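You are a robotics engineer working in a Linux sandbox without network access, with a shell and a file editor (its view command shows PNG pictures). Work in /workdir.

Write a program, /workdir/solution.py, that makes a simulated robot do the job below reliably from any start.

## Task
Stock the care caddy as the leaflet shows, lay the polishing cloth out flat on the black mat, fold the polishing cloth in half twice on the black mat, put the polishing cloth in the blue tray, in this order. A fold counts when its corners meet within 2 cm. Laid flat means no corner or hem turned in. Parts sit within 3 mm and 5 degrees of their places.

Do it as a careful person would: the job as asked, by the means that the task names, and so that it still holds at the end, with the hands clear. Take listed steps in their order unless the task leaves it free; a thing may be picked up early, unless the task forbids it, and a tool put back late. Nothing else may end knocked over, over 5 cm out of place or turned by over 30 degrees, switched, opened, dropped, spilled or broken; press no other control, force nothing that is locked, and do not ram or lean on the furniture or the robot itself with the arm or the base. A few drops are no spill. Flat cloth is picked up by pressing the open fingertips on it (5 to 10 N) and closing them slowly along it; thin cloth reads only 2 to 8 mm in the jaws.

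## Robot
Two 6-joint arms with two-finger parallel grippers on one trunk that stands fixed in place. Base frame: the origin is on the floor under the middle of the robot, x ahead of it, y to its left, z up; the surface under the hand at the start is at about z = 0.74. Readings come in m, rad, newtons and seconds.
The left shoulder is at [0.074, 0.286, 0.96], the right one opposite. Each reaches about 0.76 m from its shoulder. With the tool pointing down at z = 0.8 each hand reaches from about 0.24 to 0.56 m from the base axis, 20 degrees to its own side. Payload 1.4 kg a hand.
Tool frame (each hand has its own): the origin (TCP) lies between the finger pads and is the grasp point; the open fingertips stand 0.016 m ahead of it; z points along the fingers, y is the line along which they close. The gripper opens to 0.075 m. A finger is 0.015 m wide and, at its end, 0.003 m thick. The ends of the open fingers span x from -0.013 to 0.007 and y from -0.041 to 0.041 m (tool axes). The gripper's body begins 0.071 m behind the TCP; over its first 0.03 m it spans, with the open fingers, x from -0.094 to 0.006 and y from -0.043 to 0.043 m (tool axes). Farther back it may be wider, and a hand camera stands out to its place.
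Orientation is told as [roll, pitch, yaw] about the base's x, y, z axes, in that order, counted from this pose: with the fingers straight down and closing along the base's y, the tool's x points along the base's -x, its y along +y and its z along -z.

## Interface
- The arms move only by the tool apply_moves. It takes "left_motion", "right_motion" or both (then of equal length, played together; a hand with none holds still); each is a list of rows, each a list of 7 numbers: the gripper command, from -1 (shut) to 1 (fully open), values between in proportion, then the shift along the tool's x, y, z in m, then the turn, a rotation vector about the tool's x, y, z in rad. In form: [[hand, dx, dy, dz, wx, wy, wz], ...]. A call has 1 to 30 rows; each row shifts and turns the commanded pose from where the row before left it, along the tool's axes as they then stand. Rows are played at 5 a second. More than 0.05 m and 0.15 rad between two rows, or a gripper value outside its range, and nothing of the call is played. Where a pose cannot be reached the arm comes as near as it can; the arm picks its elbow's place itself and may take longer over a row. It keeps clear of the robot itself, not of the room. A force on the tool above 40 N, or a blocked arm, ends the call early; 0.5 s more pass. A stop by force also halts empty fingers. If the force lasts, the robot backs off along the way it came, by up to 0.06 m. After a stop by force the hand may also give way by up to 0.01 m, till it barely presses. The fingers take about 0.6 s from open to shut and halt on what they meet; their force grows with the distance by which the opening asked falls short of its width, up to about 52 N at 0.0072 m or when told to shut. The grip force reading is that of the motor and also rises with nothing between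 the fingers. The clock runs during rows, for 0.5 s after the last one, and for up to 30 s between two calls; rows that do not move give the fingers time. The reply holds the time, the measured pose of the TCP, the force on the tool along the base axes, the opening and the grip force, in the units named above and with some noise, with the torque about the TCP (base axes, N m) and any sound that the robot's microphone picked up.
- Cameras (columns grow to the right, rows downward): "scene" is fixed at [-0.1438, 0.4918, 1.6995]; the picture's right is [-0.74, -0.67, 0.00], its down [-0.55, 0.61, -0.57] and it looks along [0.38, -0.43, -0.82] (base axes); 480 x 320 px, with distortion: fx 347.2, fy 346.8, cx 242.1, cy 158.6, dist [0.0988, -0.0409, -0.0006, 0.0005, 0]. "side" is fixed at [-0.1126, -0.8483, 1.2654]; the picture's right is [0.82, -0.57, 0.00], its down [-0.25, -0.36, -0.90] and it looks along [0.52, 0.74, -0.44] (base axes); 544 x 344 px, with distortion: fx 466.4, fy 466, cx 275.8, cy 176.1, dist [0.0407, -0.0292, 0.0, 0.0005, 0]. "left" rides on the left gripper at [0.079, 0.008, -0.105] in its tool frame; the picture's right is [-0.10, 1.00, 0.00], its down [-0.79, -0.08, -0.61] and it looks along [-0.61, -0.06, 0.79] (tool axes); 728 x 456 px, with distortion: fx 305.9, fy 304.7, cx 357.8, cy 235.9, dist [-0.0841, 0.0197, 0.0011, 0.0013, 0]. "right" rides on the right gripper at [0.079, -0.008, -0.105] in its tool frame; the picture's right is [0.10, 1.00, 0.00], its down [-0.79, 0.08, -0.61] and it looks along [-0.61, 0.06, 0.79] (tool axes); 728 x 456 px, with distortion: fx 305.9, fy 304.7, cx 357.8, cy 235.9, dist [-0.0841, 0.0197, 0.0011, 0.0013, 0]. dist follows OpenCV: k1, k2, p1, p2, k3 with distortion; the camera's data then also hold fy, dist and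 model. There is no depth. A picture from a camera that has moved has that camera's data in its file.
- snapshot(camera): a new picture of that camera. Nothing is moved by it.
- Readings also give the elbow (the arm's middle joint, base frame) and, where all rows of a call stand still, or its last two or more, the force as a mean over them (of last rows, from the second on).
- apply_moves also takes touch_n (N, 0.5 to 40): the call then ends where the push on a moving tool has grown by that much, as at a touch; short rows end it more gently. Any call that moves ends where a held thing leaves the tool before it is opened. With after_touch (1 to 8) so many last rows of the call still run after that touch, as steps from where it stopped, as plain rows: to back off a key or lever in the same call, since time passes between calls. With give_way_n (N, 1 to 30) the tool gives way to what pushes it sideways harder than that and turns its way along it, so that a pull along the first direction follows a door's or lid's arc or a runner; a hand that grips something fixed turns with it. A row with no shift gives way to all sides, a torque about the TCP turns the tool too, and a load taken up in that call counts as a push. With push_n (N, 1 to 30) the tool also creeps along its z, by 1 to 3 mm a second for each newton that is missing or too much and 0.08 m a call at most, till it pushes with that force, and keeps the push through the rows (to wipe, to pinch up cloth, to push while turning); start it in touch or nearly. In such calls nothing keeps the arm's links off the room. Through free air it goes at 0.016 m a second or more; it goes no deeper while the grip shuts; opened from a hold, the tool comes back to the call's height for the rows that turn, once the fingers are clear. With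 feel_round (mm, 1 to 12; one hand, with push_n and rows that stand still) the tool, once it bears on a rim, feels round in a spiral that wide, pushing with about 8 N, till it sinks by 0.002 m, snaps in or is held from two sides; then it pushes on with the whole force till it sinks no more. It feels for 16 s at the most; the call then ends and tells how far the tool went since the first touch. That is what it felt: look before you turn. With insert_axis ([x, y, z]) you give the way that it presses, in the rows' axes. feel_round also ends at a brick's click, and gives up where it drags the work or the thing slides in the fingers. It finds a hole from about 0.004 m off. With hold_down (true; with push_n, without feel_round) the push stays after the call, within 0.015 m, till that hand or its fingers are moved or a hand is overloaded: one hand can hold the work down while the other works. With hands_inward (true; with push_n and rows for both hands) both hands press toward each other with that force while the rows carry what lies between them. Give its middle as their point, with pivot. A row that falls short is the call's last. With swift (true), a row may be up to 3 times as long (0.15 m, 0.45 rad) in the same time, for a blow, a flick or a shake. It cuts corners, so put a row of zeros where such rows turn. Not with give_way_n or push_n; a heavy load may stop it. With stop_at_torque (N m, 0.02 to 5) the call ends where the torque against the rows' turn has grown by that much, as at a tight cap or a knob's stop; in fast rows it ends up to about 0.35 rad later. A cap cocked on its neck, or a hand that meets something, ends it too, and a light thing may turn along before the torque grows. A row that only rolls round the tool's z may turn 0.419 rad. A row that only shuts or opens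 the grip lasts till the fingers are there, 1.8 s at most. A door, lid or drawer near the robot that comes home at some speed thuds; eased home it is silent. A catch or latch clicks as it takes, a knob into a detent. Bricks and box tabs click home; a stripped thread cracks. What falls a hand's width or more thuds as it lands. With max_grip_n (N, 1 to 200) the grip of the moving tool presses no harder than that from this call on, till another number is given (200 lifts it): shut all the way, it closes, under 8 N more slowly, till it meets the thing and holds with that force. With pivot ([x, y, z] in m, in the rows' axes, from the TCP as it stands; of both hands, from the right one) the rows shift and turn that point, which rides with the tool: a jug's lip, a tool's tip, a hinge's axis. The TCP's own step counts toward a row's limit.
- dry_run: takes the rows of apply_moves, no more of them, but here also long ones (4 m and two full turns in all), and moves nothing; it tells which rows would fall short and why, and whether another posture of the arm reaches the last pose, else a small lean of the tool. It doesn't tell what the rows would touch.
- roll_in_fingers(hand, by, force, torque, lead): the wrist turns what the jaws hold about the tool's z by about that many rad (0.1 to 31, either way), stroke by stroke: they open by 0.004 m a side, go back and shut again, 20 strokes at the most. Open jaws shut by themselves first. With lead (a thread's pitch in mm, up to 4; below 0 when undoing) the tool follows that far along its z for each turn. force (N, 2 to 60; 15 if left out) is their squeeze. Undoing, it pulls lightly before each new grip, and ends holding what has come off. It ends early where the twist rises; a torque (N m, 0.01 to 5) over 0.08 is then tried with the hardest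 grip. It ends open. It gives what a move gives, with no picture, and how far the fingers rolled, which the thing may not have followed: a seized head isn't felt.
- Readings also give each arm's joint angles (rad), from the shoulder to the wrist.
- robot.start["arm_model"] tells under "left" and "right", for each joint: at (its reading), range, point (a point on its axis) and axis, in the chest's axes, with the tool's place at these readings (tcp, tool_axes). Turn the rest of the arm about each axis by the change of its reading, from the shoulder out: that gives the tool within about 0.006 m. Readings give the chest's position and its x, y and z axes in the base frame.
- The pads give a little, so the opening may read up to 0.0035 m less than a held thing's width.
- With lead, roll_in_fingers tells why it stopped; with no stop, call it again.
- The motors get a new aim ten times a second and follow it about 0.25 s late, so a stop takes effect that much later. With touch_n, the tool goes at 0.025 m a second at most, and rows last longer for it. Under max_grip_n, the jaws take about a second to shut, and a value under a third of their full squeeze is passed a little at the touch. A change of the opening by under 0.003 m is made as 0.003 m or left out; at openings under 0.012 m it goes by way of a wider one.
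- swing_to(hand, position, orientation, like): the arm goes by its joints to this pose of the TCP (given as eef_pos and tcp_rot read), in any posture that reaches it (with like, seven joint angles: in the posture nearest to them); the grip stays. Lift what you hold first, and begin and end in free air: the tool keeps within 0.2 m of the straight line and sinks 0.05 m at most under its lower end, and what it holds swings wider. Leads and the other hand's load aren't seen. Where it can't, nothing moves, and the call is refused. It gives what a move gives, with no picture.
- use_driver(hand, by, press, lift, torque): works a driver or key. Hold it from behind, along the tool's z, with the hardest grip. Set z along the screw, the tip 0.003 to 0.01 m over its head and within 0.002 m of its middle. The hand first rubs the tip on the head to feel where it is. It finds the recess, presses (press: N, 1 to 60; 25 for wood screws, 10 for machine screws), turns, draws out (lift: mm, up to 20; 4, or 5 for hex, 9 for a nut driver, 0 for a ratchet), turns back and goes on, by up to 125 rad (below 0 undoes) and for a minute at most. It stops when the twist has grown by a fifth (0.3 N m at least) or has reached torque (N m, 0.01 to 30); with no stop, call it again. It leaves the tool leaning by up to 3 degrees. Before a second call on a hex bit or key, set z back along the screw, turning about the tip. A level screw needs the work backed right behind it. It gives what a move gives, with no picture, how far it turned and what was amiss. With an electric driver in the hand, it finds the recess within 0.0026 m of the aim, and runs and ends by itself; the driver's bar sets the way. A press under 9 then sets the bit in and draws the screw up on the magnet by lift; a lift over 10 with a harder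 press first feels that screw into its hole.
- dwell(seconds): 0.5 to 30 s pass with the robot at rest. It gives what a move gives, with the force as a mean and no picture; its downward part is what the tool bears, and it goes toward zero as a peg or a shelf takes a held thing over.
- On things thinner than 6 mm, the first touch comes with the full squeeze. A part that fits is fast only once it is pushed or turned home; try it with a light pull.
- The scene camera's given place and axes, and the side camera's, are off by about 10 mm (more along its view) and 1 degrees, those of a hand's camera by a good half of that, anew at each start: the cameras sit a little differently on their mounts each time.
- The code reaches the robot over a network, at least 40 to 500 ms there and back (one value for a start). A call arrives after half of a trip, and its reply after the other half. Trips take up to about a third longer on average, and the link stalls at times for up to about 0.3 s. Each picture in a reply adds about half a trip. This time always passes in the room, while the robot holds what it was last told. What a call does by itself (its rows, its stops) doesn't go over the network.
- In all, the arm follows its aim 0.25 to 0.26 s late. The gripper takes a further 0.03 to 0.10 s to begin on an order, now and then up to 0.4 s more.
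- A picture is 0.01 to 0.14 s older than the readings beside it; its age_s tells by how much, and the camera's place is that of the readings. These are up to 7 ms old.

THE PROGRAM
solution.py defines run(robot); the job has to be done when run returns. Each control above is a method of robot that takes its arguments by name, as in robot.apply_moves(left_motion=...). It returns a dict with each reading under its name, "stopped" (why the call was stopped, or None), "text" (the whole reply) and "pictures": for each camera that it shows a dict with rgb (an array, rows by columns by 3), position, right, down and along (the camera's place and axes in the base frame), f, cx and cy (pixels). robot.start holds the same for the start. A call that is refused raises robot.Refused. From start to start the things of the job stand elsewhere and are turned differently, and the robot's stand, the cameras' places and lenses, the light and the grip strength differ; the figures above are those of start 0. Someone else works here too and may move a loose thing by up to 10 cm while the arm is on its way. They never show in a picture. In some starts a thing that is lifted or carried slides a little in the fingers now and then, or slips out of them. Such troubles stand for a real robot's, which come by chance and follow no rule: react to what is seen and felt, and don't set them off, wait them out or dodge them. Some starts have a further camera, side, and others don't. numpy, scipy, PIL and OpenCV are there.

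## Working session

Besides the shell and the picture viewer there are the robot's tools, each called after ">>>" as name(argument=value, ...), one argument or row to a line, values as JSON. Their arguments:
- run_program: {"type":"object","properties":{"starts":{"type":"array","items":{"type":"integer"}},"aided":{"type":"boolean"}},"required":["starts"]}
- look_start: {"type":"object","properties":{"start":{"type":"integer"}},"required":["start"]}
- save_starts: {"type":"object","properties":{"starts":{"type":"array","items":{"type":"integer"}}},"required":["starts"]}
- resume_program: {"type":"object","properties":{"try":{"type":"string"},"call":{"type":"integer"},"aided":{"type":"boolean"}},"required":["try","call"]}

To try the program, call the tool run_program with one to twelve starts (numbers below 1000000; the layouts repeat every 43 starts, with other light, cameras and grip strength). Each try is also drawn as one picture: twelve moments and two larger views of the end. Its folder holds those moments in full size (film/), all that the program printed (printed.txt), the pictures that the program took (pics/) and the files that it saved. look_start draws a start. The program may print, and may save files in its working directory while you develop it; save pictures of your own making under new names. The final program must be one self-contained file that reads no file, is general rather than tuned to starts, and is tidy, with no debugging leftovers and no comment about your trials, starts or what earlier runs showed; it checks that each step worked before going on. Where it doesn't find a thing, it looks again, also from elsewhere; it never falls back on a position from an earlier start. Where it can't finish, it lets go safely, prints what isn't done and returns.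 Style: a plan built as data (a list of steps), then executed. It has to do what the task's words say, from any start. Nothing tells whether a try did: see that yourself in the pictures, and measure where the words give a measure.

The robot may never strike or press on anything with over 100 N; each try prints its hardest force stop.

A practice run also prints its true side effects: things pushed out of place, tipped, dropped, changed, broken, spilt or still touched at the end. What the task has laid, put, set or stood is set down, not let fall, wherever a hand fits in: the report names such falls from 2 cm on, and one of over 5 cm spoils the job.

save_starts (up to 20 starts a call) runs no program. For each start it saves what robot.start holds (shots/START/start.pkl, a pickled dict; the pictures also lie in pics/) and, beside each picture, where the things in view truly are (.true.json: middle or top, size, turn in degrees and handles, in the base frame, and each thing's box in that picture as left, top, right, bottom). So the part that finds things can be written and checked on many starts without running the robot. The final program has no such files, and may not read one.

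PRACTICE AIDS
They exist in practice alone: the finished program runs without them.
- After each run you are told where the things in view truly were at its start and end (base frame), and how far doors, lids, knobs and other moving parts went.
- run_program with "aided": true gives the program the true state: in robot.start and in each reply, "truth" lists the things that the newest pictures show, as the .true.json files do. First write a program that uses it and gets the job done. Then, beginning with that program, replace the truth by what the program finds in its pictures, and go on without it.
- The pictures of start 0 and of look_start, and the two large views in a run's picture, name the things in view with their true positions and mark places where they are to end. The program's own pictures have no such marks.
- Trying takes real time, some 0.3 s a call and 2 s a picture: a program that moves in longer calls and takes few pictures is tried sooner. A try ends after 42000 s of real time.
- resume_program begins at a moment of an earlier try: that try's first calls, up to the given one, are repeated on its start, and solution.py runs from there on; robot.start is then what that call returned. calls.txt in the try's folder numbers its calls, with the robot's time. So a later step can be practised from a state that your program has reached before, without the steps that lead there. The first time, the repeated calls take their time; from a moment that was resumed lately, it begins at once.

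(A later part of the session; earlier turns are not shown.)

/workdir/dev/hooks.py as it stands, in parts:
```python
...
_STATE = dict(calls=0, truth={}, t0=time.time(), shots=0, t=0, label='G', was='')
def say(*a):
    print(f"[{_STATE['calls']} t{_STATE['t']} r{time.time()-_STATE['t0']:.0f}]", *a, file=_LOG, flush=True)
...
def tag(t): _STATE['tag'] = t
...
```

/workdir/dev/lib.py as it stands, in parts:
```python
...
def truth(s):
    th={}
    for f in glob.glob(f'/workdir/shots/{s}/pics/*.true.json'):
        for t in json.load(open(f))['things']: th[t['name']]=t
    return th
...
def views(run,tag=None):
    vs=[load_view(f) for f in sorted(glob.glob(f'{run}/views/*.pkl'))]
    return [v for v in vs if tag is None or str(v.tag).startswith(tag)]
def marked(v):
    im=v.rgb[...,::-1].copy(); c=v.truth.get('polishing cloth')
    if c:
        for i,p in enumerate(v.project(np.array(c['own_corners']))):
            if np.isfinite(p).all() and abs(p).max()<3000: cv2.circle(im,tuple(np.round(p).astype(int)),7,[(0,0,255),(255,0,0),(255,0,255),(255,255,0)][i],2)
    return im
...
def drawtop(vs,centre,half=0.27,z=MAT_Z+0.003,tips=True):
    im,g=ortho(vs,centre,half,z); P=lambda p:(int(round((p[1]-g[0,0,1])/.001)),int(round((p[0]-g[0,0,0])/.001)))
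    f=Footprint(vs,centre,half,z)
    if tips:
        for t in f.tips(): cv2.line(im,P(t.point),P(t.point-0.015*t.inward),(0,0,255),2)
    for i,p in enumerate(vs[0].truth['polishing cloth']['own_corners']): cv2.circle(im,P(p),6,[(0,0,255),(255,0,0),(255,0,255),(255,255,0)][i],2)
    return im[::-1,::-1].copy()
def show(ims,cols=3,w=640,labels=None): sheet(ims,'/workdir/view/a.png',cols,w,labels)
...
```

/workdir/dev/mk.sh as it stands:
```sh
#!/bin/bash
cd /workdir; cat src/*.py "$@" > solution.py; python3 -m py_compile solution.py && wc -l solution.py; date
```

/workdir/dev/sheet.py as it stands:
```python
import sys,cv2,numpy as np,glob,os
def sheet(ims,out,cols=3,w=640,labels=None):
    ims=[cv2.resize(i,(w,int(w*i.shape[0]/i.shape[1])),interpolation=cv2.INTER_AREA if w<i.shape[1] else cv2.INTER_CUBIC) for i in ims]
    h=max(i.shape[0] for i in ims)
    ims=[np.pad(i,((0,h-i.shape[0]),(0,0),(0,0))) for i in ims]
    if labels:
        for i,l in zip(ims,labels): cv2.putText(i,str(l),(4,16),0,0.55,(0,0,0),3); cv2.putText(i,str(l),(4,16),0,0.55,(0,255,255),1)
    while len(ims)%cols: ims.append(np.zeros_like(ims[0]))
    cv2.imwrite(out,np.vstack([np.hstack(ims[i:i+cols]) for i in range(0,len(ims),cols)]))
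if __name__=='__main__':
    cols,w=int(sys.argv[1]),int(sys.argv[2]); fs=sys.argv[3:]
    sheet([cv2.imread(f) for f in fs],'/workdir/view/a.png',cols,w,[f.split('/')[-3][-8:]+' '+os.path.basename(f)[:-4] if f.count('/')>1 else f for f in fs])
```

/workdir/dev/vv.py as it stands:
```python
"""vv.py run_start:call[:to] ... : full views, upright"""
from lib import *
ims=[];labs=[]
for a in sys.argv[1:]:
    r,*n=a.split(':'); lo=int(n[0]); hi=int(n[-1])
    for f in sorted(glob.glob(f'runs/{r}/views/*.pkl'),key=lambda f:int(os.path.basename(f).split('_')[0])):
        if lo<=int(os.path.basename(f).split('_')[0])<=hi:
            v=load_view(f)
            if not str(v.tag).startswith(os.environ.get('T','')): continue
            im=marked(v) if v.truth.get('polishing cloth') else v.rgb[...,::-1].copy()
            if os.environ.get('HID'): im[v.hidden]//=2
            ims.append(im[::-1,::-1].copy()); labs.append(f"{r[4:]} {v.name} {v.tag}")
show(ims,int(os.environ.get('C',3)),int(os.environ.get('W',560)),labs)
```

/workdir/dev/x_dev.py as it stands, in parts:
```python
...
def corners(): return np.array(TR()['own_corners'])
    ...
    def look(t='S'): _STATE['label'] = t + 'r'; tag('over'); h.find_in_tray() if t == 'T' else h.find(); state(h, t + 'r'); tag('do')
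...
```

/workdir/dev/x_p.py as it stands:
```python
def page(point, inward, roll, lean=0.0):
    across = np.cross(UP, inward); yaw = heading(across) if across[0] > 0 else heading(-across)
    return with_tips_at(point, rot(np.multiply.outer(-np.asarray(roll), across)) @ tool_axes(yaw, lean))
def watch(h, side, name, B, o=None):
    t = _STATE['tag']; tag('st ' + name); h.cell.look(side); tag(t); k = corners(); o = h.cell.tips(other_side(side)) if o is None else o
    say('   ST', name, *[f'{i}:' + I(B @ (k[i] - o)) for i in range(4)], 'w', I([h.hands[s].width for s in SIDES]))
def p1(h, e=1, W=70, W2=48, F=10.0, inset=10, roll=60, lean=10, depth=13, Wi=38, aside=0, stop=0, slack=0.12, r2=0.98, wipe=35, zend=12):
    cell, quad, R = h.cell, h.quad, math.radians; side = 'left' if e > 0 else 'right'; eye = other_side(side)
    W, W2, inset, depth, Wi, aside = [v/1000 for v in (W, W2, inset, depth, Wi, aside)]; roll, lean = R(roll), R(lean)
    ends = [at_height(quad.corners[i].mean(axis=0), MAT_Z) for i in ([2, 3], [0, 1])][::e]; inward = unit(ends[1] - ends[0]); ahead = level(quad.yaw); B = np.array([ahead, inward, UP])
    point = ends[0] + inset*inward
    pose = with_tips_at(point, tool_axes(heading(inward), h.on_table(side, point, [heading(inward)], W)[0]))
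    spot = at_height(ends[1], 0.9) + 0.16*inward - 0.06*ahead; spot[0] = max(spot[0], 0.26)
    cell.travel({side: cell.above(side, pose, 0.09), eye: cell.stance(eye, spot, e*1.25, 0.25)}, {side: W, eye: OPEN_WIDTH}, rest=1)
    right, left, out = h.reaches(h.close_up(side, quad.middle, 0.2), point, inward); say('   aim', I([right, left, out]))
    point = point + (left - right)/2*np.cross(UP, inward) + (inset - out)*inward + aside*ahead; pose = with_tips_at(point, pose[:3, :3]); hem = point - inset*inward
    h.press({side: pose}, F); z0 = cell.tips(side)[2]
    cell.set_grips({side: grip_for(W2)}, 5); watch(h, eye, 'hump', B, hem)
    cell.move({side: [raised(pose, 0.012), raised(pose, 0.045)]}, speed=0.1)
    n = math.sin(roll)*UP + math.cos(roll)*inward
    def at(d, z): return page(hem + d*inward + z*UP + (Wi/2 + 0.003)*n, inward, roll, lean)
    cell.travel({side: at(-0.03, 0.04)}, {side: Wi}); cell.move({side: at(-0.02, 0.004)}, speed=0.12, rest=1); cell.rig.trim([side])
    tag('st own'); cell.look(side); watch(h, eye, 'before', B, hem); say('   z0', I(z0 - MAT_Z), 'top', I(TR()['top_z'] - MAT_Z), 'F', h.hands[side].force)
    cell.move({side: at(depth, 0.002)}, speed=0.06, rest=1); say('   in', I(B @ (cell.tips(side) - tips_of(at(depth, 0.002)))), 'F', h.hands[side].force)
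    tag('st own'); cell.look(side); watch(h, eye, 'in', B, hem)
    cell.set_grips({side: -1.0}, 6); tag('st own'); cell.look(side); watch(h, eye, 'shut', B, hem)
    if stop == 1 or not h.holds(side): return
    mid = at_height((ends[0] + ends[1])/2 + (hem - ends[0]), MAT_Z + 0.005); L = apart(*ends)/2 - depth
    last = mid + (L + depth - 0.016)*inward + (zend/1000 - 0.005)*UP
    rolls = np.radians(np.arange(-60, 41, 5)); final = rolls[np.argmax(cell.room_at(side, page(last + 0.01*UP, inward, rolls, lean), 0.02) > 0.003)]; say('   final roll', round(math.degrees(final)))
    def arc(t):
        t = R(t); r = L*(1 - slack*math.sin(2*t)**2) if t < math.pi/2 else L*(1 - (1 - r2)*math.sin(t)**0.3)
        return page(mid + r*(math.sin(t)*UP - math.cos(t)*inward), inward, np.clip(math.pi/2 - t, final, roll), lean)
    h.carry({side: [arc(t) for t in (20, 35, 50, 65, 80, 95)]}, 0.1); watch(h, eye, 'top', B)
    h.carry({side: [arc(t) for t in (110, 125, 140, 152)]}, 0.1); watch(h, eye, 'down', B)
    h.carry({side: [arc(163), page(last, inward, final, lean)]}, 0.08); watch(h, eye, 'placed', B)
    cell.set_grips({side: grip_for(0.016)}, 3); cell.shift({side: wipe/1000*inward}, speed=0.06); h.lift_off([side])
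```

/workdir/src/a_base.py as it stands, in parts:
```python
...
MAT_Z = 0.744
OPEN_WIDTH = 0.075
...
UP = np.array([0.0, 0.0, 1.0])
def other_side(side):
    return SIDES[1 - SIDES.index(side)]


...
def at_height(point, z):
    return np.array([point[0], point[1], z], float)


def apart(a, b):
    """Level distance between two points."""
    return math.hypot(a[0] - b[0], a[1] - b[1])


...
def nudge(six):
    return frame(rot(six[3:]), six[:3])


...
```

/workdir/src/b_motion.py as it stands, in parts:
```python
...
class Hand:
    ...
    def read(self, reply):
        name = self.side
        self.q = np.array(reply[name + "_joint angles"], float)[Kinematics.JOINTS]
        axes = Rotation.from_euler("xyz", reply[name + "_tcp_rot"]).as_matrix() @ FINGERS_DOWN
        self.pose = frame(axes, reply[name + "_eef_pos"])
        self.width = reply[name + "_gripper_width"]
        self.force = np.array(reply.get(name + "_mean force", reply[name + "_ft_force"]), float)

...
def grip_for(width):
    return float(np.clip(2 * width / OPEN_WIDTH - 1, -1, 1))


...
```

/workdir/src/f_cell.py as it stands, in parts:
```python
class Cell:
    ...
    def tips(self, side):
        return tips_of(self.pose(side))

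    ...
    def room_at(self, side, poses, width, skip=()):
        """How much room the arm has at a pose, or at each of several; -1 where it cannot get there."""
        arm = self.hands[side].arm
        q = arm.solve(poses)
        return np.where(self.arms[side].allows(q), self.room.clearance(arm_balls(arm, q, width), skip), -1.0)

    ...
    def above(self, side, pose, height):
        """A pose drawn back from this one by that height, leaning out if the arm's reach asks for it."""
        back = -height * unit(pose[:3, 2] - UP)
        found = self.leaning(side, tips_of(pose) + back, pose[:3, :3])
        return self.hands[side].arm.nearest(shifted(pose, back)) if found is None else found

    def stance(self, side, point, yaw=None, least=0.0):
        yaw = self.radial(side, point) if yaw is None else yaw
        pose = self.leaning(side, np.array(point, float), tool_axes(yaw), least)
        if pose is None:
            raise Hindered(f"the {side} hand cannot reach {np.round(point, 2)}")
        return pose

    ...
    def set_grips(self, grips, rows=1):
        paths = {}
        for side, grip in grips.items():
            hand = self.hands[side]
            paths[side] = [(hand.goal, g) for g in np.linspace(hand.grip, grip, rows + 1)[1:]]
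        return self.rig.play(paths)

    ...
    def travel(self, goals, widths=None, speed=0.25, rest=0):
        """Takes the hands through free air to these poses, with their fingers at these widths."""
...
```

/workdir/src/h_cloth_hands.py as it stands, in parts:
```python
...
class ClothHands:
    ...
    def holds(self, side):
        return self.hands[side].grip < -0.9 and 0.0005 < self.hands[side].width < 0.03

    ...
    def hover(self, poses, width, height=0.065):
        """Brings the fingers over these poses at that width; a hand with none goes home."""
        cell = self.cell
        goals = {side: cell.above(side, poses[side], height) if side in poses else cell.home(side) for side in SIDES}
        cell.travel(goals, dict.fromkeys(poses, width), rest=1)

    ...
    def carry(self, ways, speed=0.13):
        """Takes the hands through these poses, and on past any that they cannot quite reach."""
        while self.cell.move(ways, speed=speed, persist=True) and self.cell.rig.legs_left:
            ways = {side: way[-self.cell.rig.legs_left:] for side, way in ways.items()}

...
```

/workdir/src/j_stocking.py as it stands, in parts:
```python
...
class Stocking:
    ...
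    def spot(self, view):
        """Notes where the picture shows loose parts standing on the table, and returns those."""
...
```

View /workdir/view/a.png

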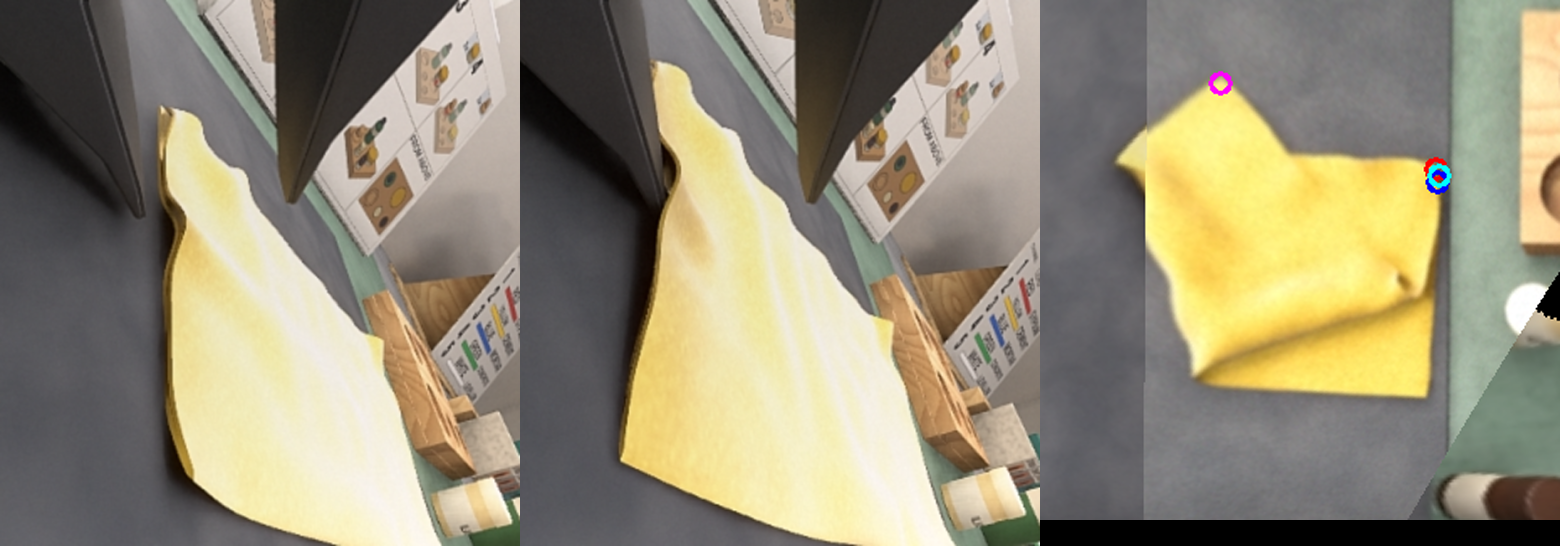

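```bash
cd /workdir; python3 - <<'E'
s=open('dev/x_p.py').read()
s=s.replace("h.cell.look(side); tag(t); k = corners(); o = h.cell.tips(other_side(side)) if o is None else o","h.cell.look(side); tag(t); k = corners(); o = h.cell.tips(side) if o is None else o")
s=s.replace("eye = other_side(side)","eye = side")
s=s.replace("""    spot = at_height(ends[1], 0.9) + 0.16*inward - 0.06*ahead; spot[0] = max(spot[0], 0.26)
    cell.travel({side: cell.above(side, pose, 0.09), eye: cell.stance(eye, spot, e*1.25, 0.25)}, {side: W, eye: OPEN_WIDTH}, rest=1)
""","    h.hover({side: pose}, W, 0.09)\n")
s=s.replace("tag('st own'); cell.look(side); ","")
s=s.replace("cell.set_grips({side: grip_for(W2)}, 5)","cell.set_grips({side: grip_for(W2)}, round((W - W2)/0.007))")
s=s.replace("at(depth, 0.002)","at(depth, zin/1000)").replace("zend=12)","zend=12, zin=0.5)").replace("at(-0.02, 0.004)","at(-0.02, zin/1000 + 0.002)")
s=s.replace("if stop == 1 or not h.holds(side): return","if stop == 1 or h.hands[side].width < 0.0025: return")
open('dev/x_p.py','w').write(s)
E
dev/mk.sh dev/hooks.py dev/x_dev.py dev/x_p.py; cat >> dev/resume.txt <<'E'
120 118_start4 258 look('F');p1(h,W=70,W2=30);look('G')
121 118_start4 258 look('F');p1(h,W=55,W2=16);look('G')
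E
```

```text
2879 solution.py
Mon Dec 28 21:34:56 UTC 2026
```

>>> resume_program(
  try="118_start4",
  call=258,
  aided=true,
)

```text
start 4: the program ran to its end; ended at 376 s after 22 calls; force stops 0; side effects: none; picture: runs/120_start4/film.png
truly, at the start (base frame, m): floor oil bottle middle [0.307, -0.371, 0.79], turned -9.0 degrees; beeswax jar middle [0.217, -0.405, 0.76], turned -30.0 degrees; felt buffer middle [0.242, -0.295, 0.764], turned 134.0 degrees; light stain pot middle [0.311, -0.217, 0.763], turned -86.0 degrees; dark stain pot middle [0.202, -0.18, 0.763], turned -34.0 degrees; polishing cloth middle [0.54, 0.347, 0.757], its own corners [[0.495, 0.348, 0.741], [0.536, 0.25, 0.741], [0.476, 0.334, 0.753], [0.635, 0.452, 0.742]], 24% lying open; black mat top [0.353, 0.03, 0.744], turned -90.0 degrees; tray top [0.282, 0.381, 0.744], turned -91.0 degrees; care caddy middle [0.423, -0.295, 0.753], turned -90.0 degrees; blue tray middle [0.282, 0.381, 0.75], turned -91.0 degrees; leaflet middle [0.706, -0.135, 0.873], turned -89.0 degrees
truly, at the end (base frame, m): floor oil bottle middle [0.307, -0.371, 0.79], turned -9.0 degrees; beeswax jar middle [0.217, -0.405, 0.76], turned -30.0 degrees; felt buffer middle [0.242, -0.295, 0.764], turned 134.0 degrees; light stain pot middle [0.311, -0.217, 0.763], turned -86.0 degrees; dark stain pot middle [0.202, -0.18, 0.763], turned -34.0 degrees; polishing cloth middle [0.351, 0.009, 0.747], its own corners [[0.414, -0.13, 0.756], [0.42, 0.142, 0.745], [0.417, 0.147, 0.745], [0.41, -0.133, 0.752]], 50% lying open; black mat top [0.353, 0.03, 0.744], turned -90.0 degrees; tray top [0.282, 0.381, 0.744], turned -91.0 degrees; blue tray middle [0.282, 0.381, 0.75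], turned -91.0 degrees; care caddy middle [0.423, -0.295, 0.753], turned -90.0 degrees
```

>>> resume_program(
  try="118_start4",
  call=258,
  aided=true,
)

```text
start 4: the program ran to its end; ended at 386 s after 25 calls; force stops 0; side effects: none; picture: runs/121_start4/film.png
truly, at the start (base frame, m): floor oil bottle middle [0.307, -0.371, 0.79], turned -9.0 degrees; beeswax jar middle [0.217, -0.405, 0.76], turned -30.0 degrees; felt buffer middle [0.242, -0.295, 0.764], turned 134.0 degrees; light stain pot middle [0.311, -0.217, 0.763], turned -86.0 degrees; dark stain pot middle [0.202, -0.18, 0.763], turned -34.0 degrees; polishing cloth middle [0.54, 0.347, 0.757], its own corners [[0.495, 0.348, 0.741], [0.536, 0.25, 0.741], [0.476, 0.334, 0.753], [0.635, 0.452, 0.742]], 24% lying open; black mat top [0.353, 0.03, 0.744], turned -90.0 degrees; tray top [0.282, 0.381, 0.744], turned -91.0 degrees; care caddy middle [0.423, -0.295, 0.753], turned -90.0 degrees; blue tray middle [0.282, 0.381, 0.75], turned -91.0 degrees; leaflet middle [0.706, -0.135, 0.873], turned -89.0 degrees
truly, at the end (base frame, m): floor oil bottle middle [0.307, -0.371, 0.79], turned -9.0 degrees; beeswax jar middle [0.217, -0.405, 0.76], turned -30.0 degrees; felt buffer middle [0.242, -0.295, 0.764], turned 134.0 degrees; light stain pot middle [0.311, -0.217, 0.763], turned -86.0 degrees; dark stain pot middle [0.202, -0.18, 0.763], turned -34.0 degrees; polishing cloth middle [0.349, 0.015, 0.747], its own corners [[0.415, -0.124, 0.753], [0.408, 0.149, 0.749], [0.418, 0.149, 0.745], [0.411, -0.128, 0.751]], 50% lying open; black mat top [0.353, 0.03, 0.744], turned -90.0 degrees; tray top [0.282, 0.381, 0.744], turned -91.0 degrees; blue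 tray middle [0.282, 0.381, 0.75], turned -91.0 degrees; care caddy middle [0.423, -0.295, 0.753], turned -90.0 degrees
```

```bash
cd /workdir; cut -c1-200 runs/12[01]_start4/log.txt; cat > dev/zz.py <<'E'
"""zz.py run_start ... : crops round the fingers of the stage views, and the last top view"""
from lib import *
ims=[];labs=[];C=0
for r in sys.argv[1:]:
    vs=sorted(views(f'runs/{r}',''),key=lambda v:int(v.name.split('_')[0])); n=len(ims)
    for v in vs:
        if str(v.tag).startswith('st') and v.tag[3:] not in os.environ.get('X','').split():
            ims.append(marked(v)[::-1,::-1][110:456,200:546].copy()); labs.append(f"{r[:3]} {v.tag}")
    g=[v for v in vs if str(v.tag).startswith('over')]; g=[v for v in g if v.tag==g[-1].tag][-2:]
    ims.append(drawtop(g,g[-1].truth['polishing cloth']['centre'],float(os.environ.get('H',0.13)),tips=False)); labs.append(r); C=max(C,len(ims)-n)
show(ims,int(os.environ.get('C',C)),int(os.environ.get('W',300)),labs)
E
H=0.17 ./py dev/zz.py 120_start4 121_start4
```

```text
[261 t346.8 r8] STATE Fr open 0.5 area 0.0423 sides [144,292,144,291] fill 0.972 dent 2 yaw -2 box [148,294] mat 1 MEET {21:4,30:5} z [9,1,1,7]
[263 t350.9 r16]    aim [73,72,5]
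[269 t359.3 r90]    ST hump 0:[68,278,7] 1:[43,1,2] 2:[40,-3,1] 3:[64,281,5] w [29,75]
[273 t366.6 r125]    ST before 0:[68,278,8] 1:[54,1,1] 2:[51,-3,1] 3:[64,281,6] w [39,75]
[273 t366.6 r125]    z0 6 top 22 F [0.2 0.6 0.3]
[274 t368.2 r132]    in [-1,-1,1] F [ 0.6 -0.3 -0.2]
[275 t368.2 r134]    ST in 0:[67,278,12] 1:[55,4,2] 2:[53,0,1] 3:[63,281,8] w [39,75]
[277 t371.2 r164]    ST shut 0:[67,278,12] 1:[48,6,3] 2:[46,0,1] 3:[63,281,8] w [2,75]
[280 t375.3 r187] STATE Gr open 0.5 area 0.0415 sides [145,284,143,288] fill 0.959 dent 5 yaw -3 box [149,291] mat 1 MEET {21:5,30:6} z [12,1,1,8]
[280 t375.3 r187] END
[261 t346.6 r8] STATE Fr open 0.5 area 0.0423 sides [144,292,144,290] fill 0.972 dent 2 yaw -2 box [148,294] mat 1 MEET {21:4,30:5} z [9,1,1,7]
[263 t350.8 r18]    aim [73,70,5]
[269 t363.0 r138]    ST hump 0:[68,276,8] 1:[47,0,1] 2:[45,-3,1] 3:[65,279,6] w [16,75]
[276 t372.7 r179]    ST before 0:[69,272,7] 1:[34,-2,3] 2:[49,-6,1] 3:[65,276,6] w [38,75]
[276 t372.7 r179]    z0 6 top 24 F [-1.3  0.1 -0.4]
[277 t374.4 r186]    in [3,0,3] F [ 0.4 -0.2 -0.5]
[278 t374.4 r187]    ST in 0:[69,272,9] 1:[33,4,3] 2:[48,-4,1] 3:[65,276,7] w [38,75]
[280 t381.7 r243]    ST shut 0:[69,272,9] 1:[41,-2,10] 2:[49,-5,1] 3:[65,276,7] w [2,75]
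[283 t385.8 r259] STATE Gr open 0.5 area 0.0410 sides [146,284,139,289] fill 0.942 dent 2 yaw -3 box [149,292] mat 1 MEET {21:10,30:6} z [9,5,1,7]
[283 t385.8 r259] END
```

View /workdir/view/a.png

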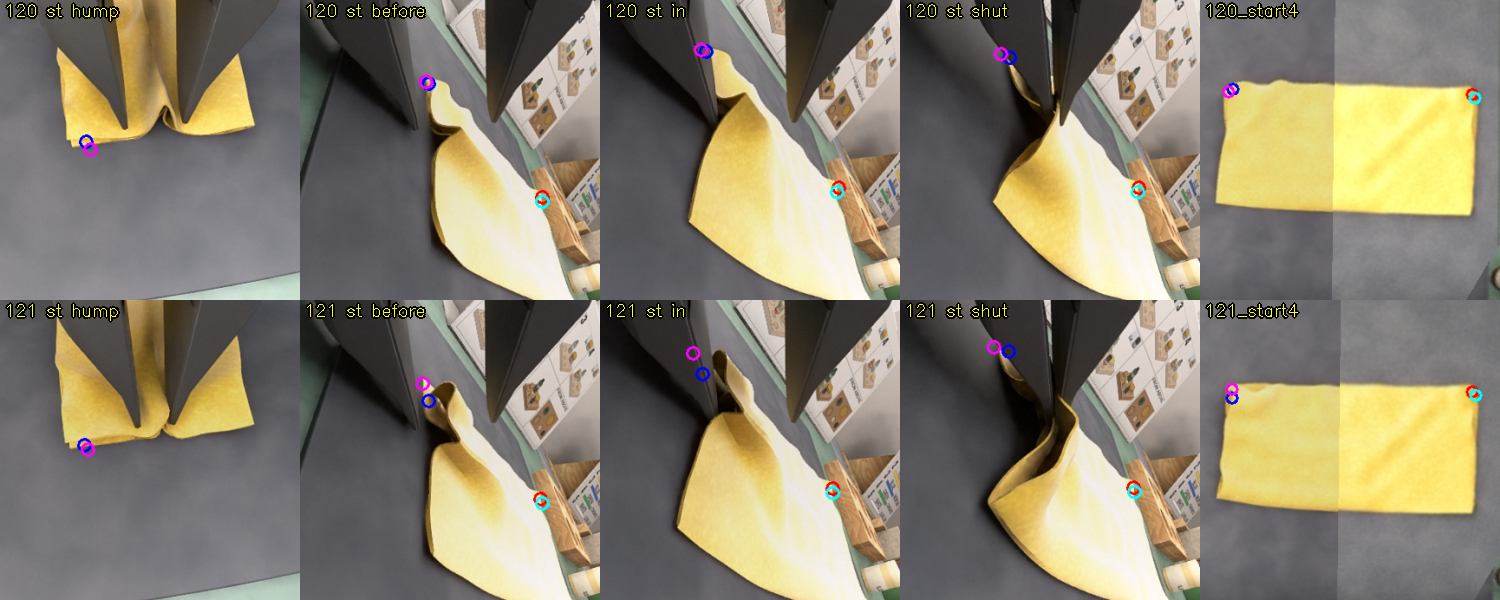

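```bash
cd /workdir; grep set_grips runs/120_start4/calls.log | cut -c1-100; sed -i 's/if stop == 1 or h.hands\[side\].width < 0.0025: return/if stop == 1 or not h.holds(side): return/' dev/x_p.py; dev/mk.sh dev/hooks.py dev/x_dev.py dev/x_p.py; cat >> dev/resume.txt <<'E'
122 118_start4 258 look('F');p1(h,W=70,W2=30);look('G')
123 118_start4 258 look('F');p1(h,-1,W=74,W2=30,inset=8,roll=63,depth=15);look('G')
E
```

```text
268 359.3 set_grips l tips [360,140,6] aim [1,-4,-9] F [-1.2,0.5,5.2] w 28.7 tilt 5 | r tips [267,-3
276 371.2 set_grips l tips [355,126,20] aim [-2,-1,-2] F [0.2,0.3,-0.1] w 2.3 tilt -866 | r tips [26
2879 solution.py
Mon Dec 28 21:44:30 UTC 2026
```

>>> resume_program(
  try="118_start4",
  call=258,
  aided=true,
)

```text
start 4: the program ran to its end; ended at 391 s after 31 calls; force stops 0; side effects: none; picture: runs/122_start4/film.png
truly, at the start (base frame, m): floor oil bottle middle [0.307, -0.371, 0.79], turned -9.0 degrees; beeswax jar middle [0.217, -0.405, 0.76], turned -30.0 degrees; felt buffer middle [0.242, -0.295, 0.764], turned 134.0 degrees; light stain pot middle [0.311, -0.217, 0.763], turned -86.0 degrees; dark stain pot middle [0.202, -0.18, 0.763], turned -34.0 degrees; polishing cloth middle [0.54, 0.347, 0.757], its own corners [[0.495, 0.348, 0.741], [0.536, 0.25, 0.741], [0.476, 0.334, 0.753], [0.635, 0.452, 0.742]], 24% lying open; black mat top [0.353, 0.03, 0.744], turned -90.0 degrees; tray top [0.282, 0.381, 0.744], turned -91.0 degrees; care caddy middle [0.423, -0.295, 0.753], turned -90.0 degrees; blue tray middle [0.282, 0.381, 0.75], turned -91.0 degrees; leaflet middle [0.706, -0.135, 0.873], turned -89.0 degrees
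truly, at the end (base frame, m): floor oil bottle middle [0.307, -0.371, 0.79], turned -9.0 degrees; beeswax jar middle [0.217, -0.405, 0.76], turned -30.0 degrees; felt buffer middle [0.242, -0.295, 0.764], turned 134.0 degrees; light stain pot middle [0.311, -0.217, 0.763], turned -86.0 degrees; dark stain pot middle [0.202, -0.18, 0.763], turned -34.0 degrees; polishing cloth middle [0.345, -0.083, 0.75], its own corners [[0.406, -0.145, 0.748], [0.401, -0.171, 0.752], [0.399, -0.16, 0.752], [0.404, -0.146, 0.746]], 27% lying open; black mat top [0.353, 0.03, 0.744], turned -90.0 degrees; tray top [0.282, 0.381, 0.744], turned -91.0 degrees; blue tray middle [0.282, 0.381, 0.75], turned -91.0 degrees; care caddy middle [0.423, -0.295, 0.753], turned -90.0 degrees
```

>>> resume_program(
  try="118_start4",
  call=258,
  aided=true,
)

```text
start 4: the program ran to its end; ended at 390 s after 33 calls; force stops 0; side effects: none; picture: runs/123_start4/film.png
truly, at the start (base frame, m): floor oil bottle middle [0.307, -0.371, 0.79], turned -9.0 degrees; beeswax jar middle [0.217, -0.405, 0.76], turned -30.0 degrees; felt buffer middle [0.242, -0.295, 0.764], turned 134.0 degrees; light stain pot middle [0.311, -0.217, 0.763], turned -86.0 degrees; dark stain pot middle [0.202, -0.18, 0.763], turned -34.0 degrees; polishing cloth middle [0.54, 0.347, 0.757], its own corners [[0.495, 0.348, 0.741], [0.536, 0.25, 0.741], [0.476, 0.334, 0.753], [0.635, 0.452, 0.742]], 24% lying open; black mat top [0.353, 0.03, 0.744], turned -90.0 degrees; tray top [0.282, 0.381, 0.744], turned -91.0 degrees; care caddy middle [0.423, -0.295, 0.753], turned -90.0 degrees; blue tray middle [0.282, 0.381, 0.75], turned -91.0 degrees; leaflet middle [0.706, -0.135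, 0.873], turned -89.0 degrees
truly, at the end (base frame, m): floor oil bottle middle [0.307, -0.371, 0.79], turned -9.0 degrees; beeswax jar middle [0.217, -0.405, 0.76], turned -30.0 degrees; felt buffer middle [0.242, -0.295, 0.764], turned 134.0 degrees; light stain pot middle [0.293, -0.174, 0.755], turned 81.0 degrees; dark stain pot middle [0.202, -0.18, 0.763], turned -34.0 degrees; polishing cloth middle [0.355, 0.085, 0.751], its own corners [[0.409, 0.177, 0.768], [0.422, 0.157, 0.745], [0.418, 0.16, 0.745], [0.434, 0.037, 0.745]], 32% lying open; black mat top [0.353, 0.03, 0.744], turned -90.0 degrees; tray top [0.282, 0.381, 0.744], turned -91.0 degrees; blue tray middle [0.282, 0.381, 0.75], turned -91.0 degrees; care caddy middle [0.423, -0.295, 0.753], turned -90.0 degrees
```

```bash
cd /workdir; cut -c1-220 runs/12[23]_start4/log.txt; W=210 ./py dev/zz.py 122_start4 123_start4
```

```text
[261 t346.7 r7] STATE Fr open 0.5 area 0.0423 sides [144,292,144,291] fill 0.973 dent 2 yaw -2 box [148,294] mat 1 MEET {21:4,30:5} z [9,1,1,7]
[263 t350.9 r16]    aim [73,73,5]
[269 t358.3 r81]    ST hump 0:[69,275,7] 1:[40,-1,1] 2:[37,-5,1] 3:[65,279,5] w [29,75]
[273 t365.6 r112]    ST before 0:[68,276,8] 1:[48,-2,1] 2:[46,-6,1] 3:[64,279,6] w [39,75]
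[273 t365.6 r112]    z0 5 top 27 F [ 0.3 -0.5  1.3]
[274 t367.2 r119]    in [-1,-1,1] F [ 0.4  1.6 -0.2]
[275 t367.2 r121]    ST in 0:[67,275,12] 1:[50,3,1] 2:[46,-1,1] 3:[64,279,8] w [39,75]
[277 t370.0 r147]    ST shut 0:[67,275,12] 1:[53,4,2] 2:[46,0,6] 3:[64,279,8] w [2,75]
[277 t370.0 r147]    final roll 0
[279 t373.9 r186]    ST top 0:[65,116,-124] 1:[62,-11,2] 2:[56,-13,4] 3:[62,121,-128] w [3,75]
[281 t376.3 r205]    ST down 0:[63,13,-54] 1:[65,4,-1] 2:[60,-4,-1] 3:[59,17,-59] w [3,75]
[283 t377.9 r217]    ST placed 0:[63,-1,-14] 1:[57,15,7] 2:[44,-14,22] 3:[61,1,-15] w [3,75]
[289 t390.8 r334] STATE Gr open 0.27 area 0.0218 sides [134,174,167,133] fill 0.891 dent 37 yaw -5 box [151,161] mat 0 at [[4,11,4],[-1,-16,8],[-3,-5,8],[2,10,2]] MAX 27 xy 26
[289 t390.8 r334] END
[261 t346.8 r6] STATE Fr open 0.5 area 0.0423 sides [144,292,144,291] fill 0.972 dent 2 yaw -2 box [148,294] mat 1 MEET {21:4,30:5} z [9,1,1,7]
[263 t351.4 r14]    aim [72,74,3]
[270 t361.1 r78]    ST hump 0:[47,0,10] 1:[62,275,1] 2:[60,279,1] 3:[44,-4,8] w [75,29]
[275 t369.5 r113]    ST before 0:[55,-1,11] 1:[62,275,1] 2:[60,279,1] 3:[52,-4,8] w [75,37]
[275 t369.5 r113]    z0 7 top 27 F [ 1.7 -0.2  7.7]
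[276 t371.1 r119]    in [6,-7,10] F [-2.9 -8.9 13.7]
[277 t371.1 r121]    ST in 0:[56,-2,10] 1:[62,275,1] 2:[60,279,1] 3:[52,-4,7] w [75,37]
[279 t373.9 r146]    ST shut 0:[47,-6,2] 1:[63,275,1] 2:[60,279,1] 3:[49,-5,1] w [75,2]
[279 t373.9 r146]    final roll 5
[281 t377.8 r179]    ST top 0:[52,-39,-1] 1:[70,117,-126] 2:[67,121,-126] 3:[83,-62,-126] w [75,2]
[283 t380.2 r199]    ST down 0:[63,5,-17] 1:[67,16,-61] 2:[64,20,-61] 3:[90,-103,-61] w [75,2]
[285 t381.8 r220]    ST placed 0:[66,-3,-5] 1:[68,-1,-18] 2:[64,1,-18] 3:[85,-121,-18] w [75,2]
[291 t389.8 r256] STATE Gr open 0.32 area 0.0248 sides [139,214,172,160] fill 0.775 dent 33 yaw 0 box [160,200] mat 1 MEET {10:33,20:29,21:5} z [24,1,1,1]
[291 t389.8 r256] END
```

View /workdir/view/a.png

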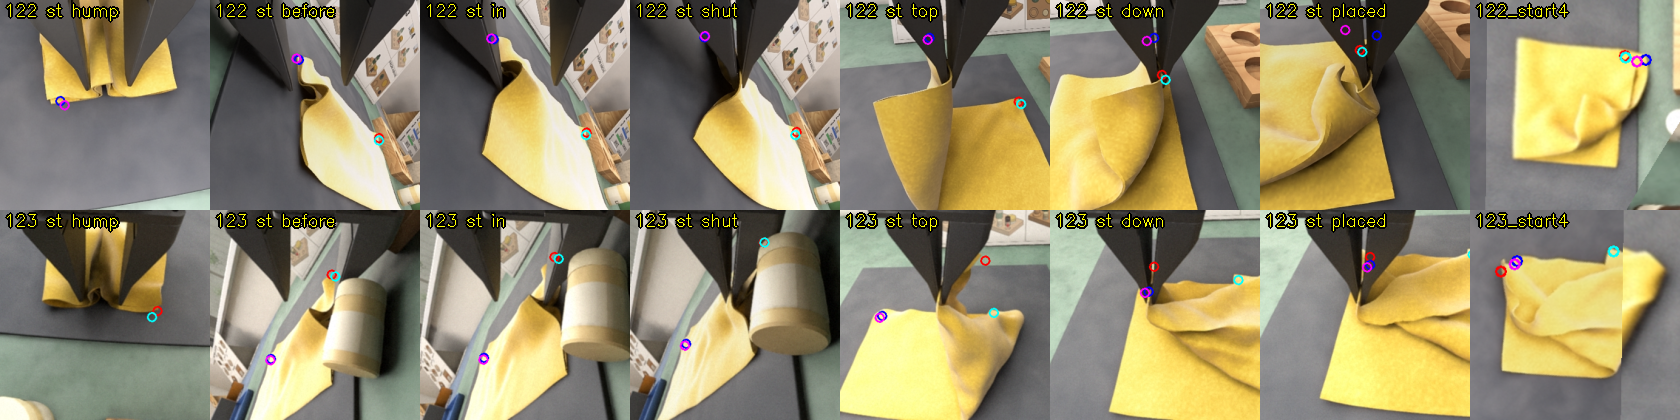

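```bash
cd /workdir; C=3 W=560 ./py dev/vv.py 122_start4:277:290; sed -n 14,40p runs/122_start4/calls.log | cut -c1-100
```

```text
280 376.3 go l tips [351,-112,67] aim [1,102,67] F [-0.8,2.4,-0.1] w 2.6 tilt -12 | r tips [266,-387
282 377.9 go l tips [350,-127,19] aim [0,12,45] F [-1.0,2.0,3.2] w 2.6 tilt -14 | r tips [266,-387,2
284 384.3 set_grips l tips [350,-126,14] aim [-5,3,-10] F [-0.1,0.1,2.4] w 15.8 tilt -6 | r tips [26
285 385.6 go l tips [342,-147,16] aim [4,24,-11] F [-0.7,1.0,1.5] w 15.8 tilt 2 | r tips [266,-387,2
286 386.7 go l tips [337,-146,69] aim [2,-5,-61] F [2.4,-3.0,0.0] w 15.8 tilt -66 | r tips [266,-387
287 390.8 go l tips [299,242,315] aim [36,-383,-238] F [0.4,-1.4,0.5] w 74.9 tilt 163 | r tips [298,
```

View /workdir/view/a.png

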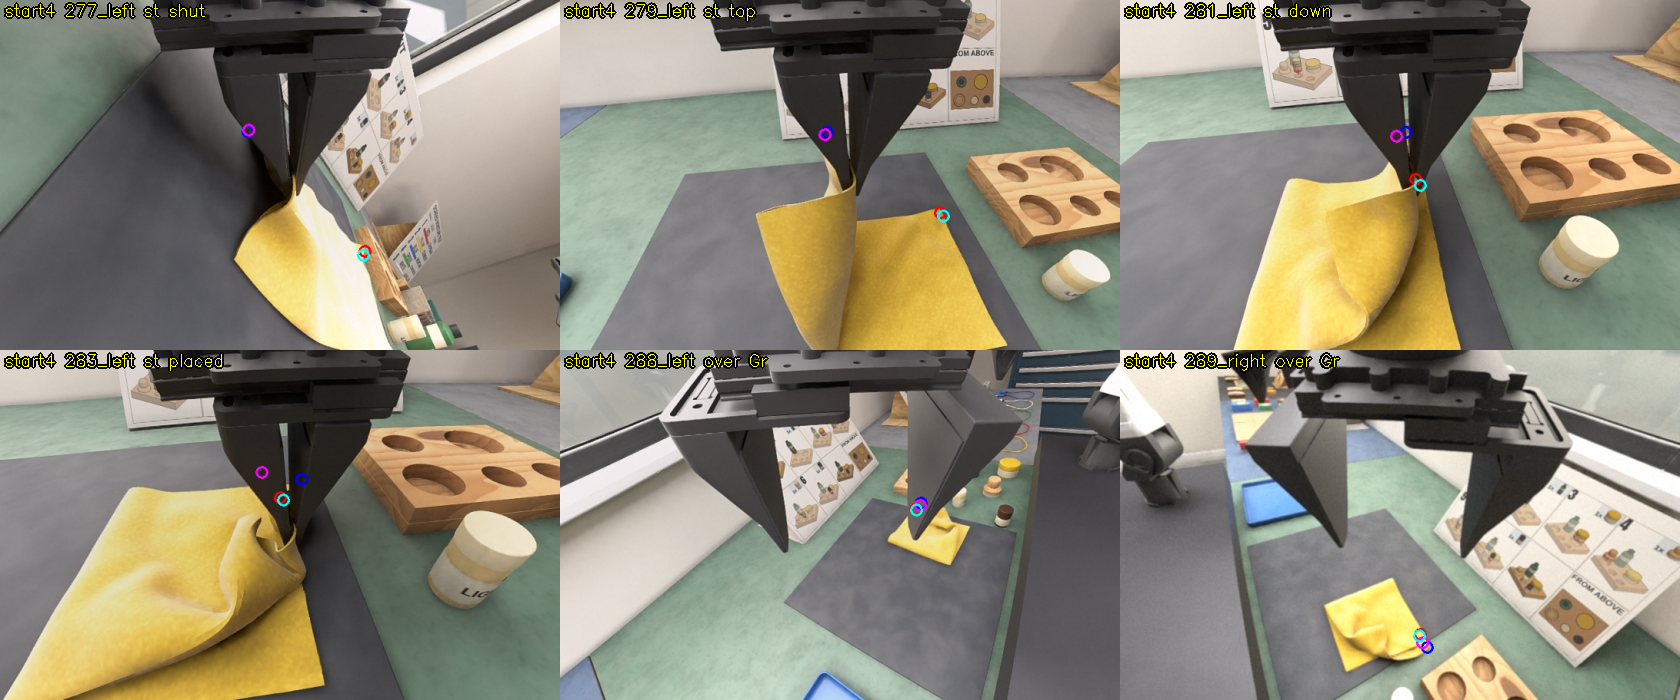

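```bash
cd /workdir; python3 - <<'E'
s=open('dev/x_p.py').read()
s=s.replace("zend=12, zin=0.5)","zend=14, zin=0.5, high=1.0, twist=0, lead=0, short=17)")
s=s.replace("mid = at_height((ends[0] + ends[1])/2 + (hem - ends[0]), MAT_Z + 0.005); L = apart(*ends)/2 - depth\n    last = mid + (L + depth - 0.016)*inward","mid = at_height(hem + 0.139*inward, MAT_Z + 0.005); L = 0.139 - depth\n    last = mid + (0.139 - short/1000)*inward")
s=s.replace("""        return page(mid + r*(math.sin(t)*UP - math.cos(t)*inward), inward, np.clip(math.pi/2 - t, final, roll), lean)
""","""        p = mid + r*(high*math.sin(t)*UP - math.cos(t)*inward); want = min(roll, math.pi/2 - t - R(lead)*math.sin(t))
        rolls = want + np.radians(np.arange(0, 120, 5)); ps = page(p, inward, rolls, lean) @ nudge([0, 0, 0, 0, 0, -e*R(twist)*math.sin(t)**0.5])
        i = np.argmax(cell.room_at(side, ps, 0.01) > 0.003); _STATE.setdefault('rolls', []).append(round(math.degrees(rolls[i]))); return ps[i]
""")
s=s.replace("watch(h, eye, 'placed', B)","watch(h, eye, 'placed', B); say('   rolls', _STATE.pop('rolls'))")
s=s.replace("h.carry({side: [arc(t) for t in (20, 35, 50, 65, 80, 95)]}, 0.1); watch","h.carry({side: [arc(t) for t in (20, 35, 50)]}, 0.1); watch(h, eye, 'up', B)\n    h.carry({side: [arc(t) for t in (65, 80, 95)]}, 0.1); watch")
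s=s.replace("watch(h, eye, 'in', B, hem)","pass")
open('dev/x_p.py','w').write(s)
E
grep -n "twist" dev/x_p.py | cut -c1-60; dev/mk.sh dev/hooks.py dev/x_dev.py dev/x_p.py; cat >> dev/resume.txt <<'E'
124 118_start4 258 look('F');p1(h,W=70,W2=30,aside=-16);look('G')
125 118_start4 258 look('F');p1(h,W=70,W2=30,aside=-5,high=0.6,lead=35);look('G')
126 118_start4 258 look('F');p1(h,W=70,W2=30,twist=35,lead=25);look('G')
E
```

```text
7:def p1(h, e=1, W=70, W2=48, F=10.0, inset=10, roll=60, lea
33:        rolls = want + np.radians(np.arange(0, 120, 5)); 
2882 solution.py
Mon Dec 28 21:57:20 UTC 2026
```

>>> resume_program(
  try="118_start4",
  call=258,
  aided=true,
)

```text
start 4: the program ran to its end; ended at 393 s after 32 calls; force stops 0; side effects: none; picture: runs/124_start4/film.png
truly, at the start (base frame, m): floor oil bottle middle [0.307, -0.371, 0.79], turned -9.0 degrees; beeswax jar middle [0.217, -0.405, 0.76], turned -30.0 degrees; felt buffer middle [0.242, -0.295, 0.764], turned 134.0 degrees; light stain pot middle [0.311, -0.217, 0.763], turned -86.0 degrees; dark stain pot middle [0.202, -0.18, 0.763], turned -34.0 degrees; polishing cloth middle [0.54, 0.347, 0.757], its own corners [[0.495, 0.348, 0.741], [0.536, 0.25, 0.741], [0.476, 0.334, 0.753], [0.635, 0.452, 0.742]], 24% lying open; black mat top [0.353, 0.03, 0.744], turned -90.0 degrees; tray top [0.282, 0.381, 0.744], turned -91.0 degrees; care caddy middle [0.423, -0.295, 0.753], turned -90.0 degrees; blue tray middle [0.282, 0.381, 0.75], turned -91.0 degrees; leaflet middle [0.706, -0.135, 0.873], turned -89.0 degrees
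truly, at the end (base frame, m): floor oil bottle middle [0.307, -0.371, 0.79], turned -9.0 degrees; beeswax jar middle [0.217, -0.405, 0.76], turned -30.0 degrees; felt buffer middle [0.242, -0.295, 0.764], turned 134.0 degrees; light stain pot middle [0.311, -0.217, 0.763], turned -86.0 degrees; dark stain pot middle [0.202, -0.18, 0.763], turned -34.0 degrees; polishing cloth middle [0.35, -0.056, 0.75], its own corners [[0.411, -0.136, 0.751], [0.396, -0.138, 0.761], [0.448, -0.026, 0.745], [0.408, -0.139, 0.75]], 30% lying open; black mat top [0.353, 0.03, 0.744], turned -90.0 degrees; tray top [0.282, 0.381, 0.744], turned -91.0 degrees; blue tray middle [0.282, 0.381, 0.75], turned -91.0 degrees; care caddy middle [0.423, -0.295, 0.753], turned -90.0 degrees
```

>>> resume_program(
  try="118_start4",
  call=258,
  aided=true,
)

```text
start 4: the program ran to its end; ended at 388 s after 32 calls; force stops 0; side effects: none; picture: runs/125_start4/film.png
truly, at the start (base frame, m): floor oil bottle middle [0.307, -0.371, 0.79], turned -9.0 degrees; beeswax jar middle [0.217, -0.405, 0.76], turned -30.0 degrees; felt buffer middle [0.242, -0.295, 0.764], turned 134.0 degrees; light stain pot middle [0.311, -0.217, 0.763], turned -86.0 degrees; dark stain pot middle [0.202, -0.18, 0.763], turned -34.0 degrees; polishing cloth middle [0.54, 0.347, 0.757], its own corners [[0.495, 0.348, 0.741], [0.536, 0.25, 0.741], [0.476, 0.334, 0.753], [0.635, 0.452, 0.742]], 24% lying open; black mat top [0.353, 0.03, 0.744], turned -90.0 degrees; tray top [0.282, 0.381, 0.744], turned -91.0 degrees; care caddy middle [0.423, -0.295, 0.753], turned -90.0 degrees; blue tray middle [0.282, 0.381, 0.75], turned -91.0 degrees; leaflet middle [0.706, -0.135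, 0.873], turned -89.0 degrees
truly, at the end (base frame, m): floor oil bottle middle [0.307, -0.371, 0.79], turned -9.0 degrees; beeswax jar middle [0.217, -0.405, 0.76], turned -30.0 degrees; felt buffer middle [0.242, -0.295, 0.764], turned 134.0 degrees; light stain pot middle [0.311, -0.217, 0.763], turned -86.0 degrees; dark stain pot middle [0.202, -0.18, 0.763], turned -34.0 degrees; polishing cloth middle [0.34, -0.081, 0.749], its own corners [[0.406, -0.151, 0.749], [0.396, -0.15, 0.761], [0.395, -0.143, 0.757], [0.404, -0.152, 0.747]], 27% lying open; black mat top [0.353, 0.03, 0.744], turned -90.0 degrees; tray top [0.282, 0.381, 0.744], turned -91.0 degrees; blue tray middle [0.282, 0.381, 0.75], turned -91.0 degrees; care caddy middle [0.423, -0.295, 0.753], turned -90.0 degrees
```

>>> resume_program(
  try="118_start4",
  call=258,
  aided=true,
)

```text
start 4: the program ran to its end; ended at 392 s after 35 calls; force stops 0; side effects: none; picture: runs/126_start4/film.png
truly, at the start (base frame, m): floor oil bottle middle [0.307, -0.371, 0.79], turned -9.0 degrees; beeswax jar middle [0.217, -0.405, 0.76], turned -30.0 degrees; felt buffer middle [0.242, -0.295, 0.764], turned 134.0 degrees; light stain pot middle [0.311, -0.217, 0.763], turned -86.0 degrees; dark stain pot middle [0.202, -0.18, 0.763], turned -34.0 degrees; polishing cloth middle [0.54, 0.347, 0.757], its own corners [[0.495, 0.348, 0.741], [0.536, 0.25, 0.741], [0.476, 0.334, 0.753], [0.635, 0.452, 0.742]], 24% lying open; black mat top [0.353, 0.03, 0.744], turned -90.0 degrees; tray top [0.282, 0.381, 0.744], turned -91.0 degrees; care caddy middle [0.423, -0.295, 0.753], turned -90.0 degrees; blue tray middle [0.282, 0.381, 0.75], turned -91.0 degrees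; leaflet middle [0.706, -0.135, 0.873], turned -89.0 degrees
truly, at the end (base frame, m): floor oil bottle middle [0.307, -0.371, 0.79], turned -9.0 degrees; beeswax jar middle [0.217, -0.405, 0.76], turned -30.0 degrees; felt buffer middle [0.242, -0.295, 0.764], turned 134.0 degrees; light stain pot middle [0.311, -0.217, 0.763], turned -86.0 degrees; dark stain pot middle [0.202, -0.18, 0.763], turned -34.0 degrees; polishing cloth middle [0.345, -0.086, 0.749], its own corners [[0.403, -0.148, 0.748], [0.399, -0.171, 0.751], [0.405, -0.164, 0.755], [0.401, -0.149, 0.746]], 28% lying open; black mat top [0.353, 0.03, 0.744], turned -90.0 degrees; tray top [0.282, 0.381, 0.744], turned -91.0 degrees; blue tray middle [0.282, 0.381, 0.75], turned -91.0 degrees; care caddy middle [0.423, -0.295, 0.753], turned -90.0 degrees
```

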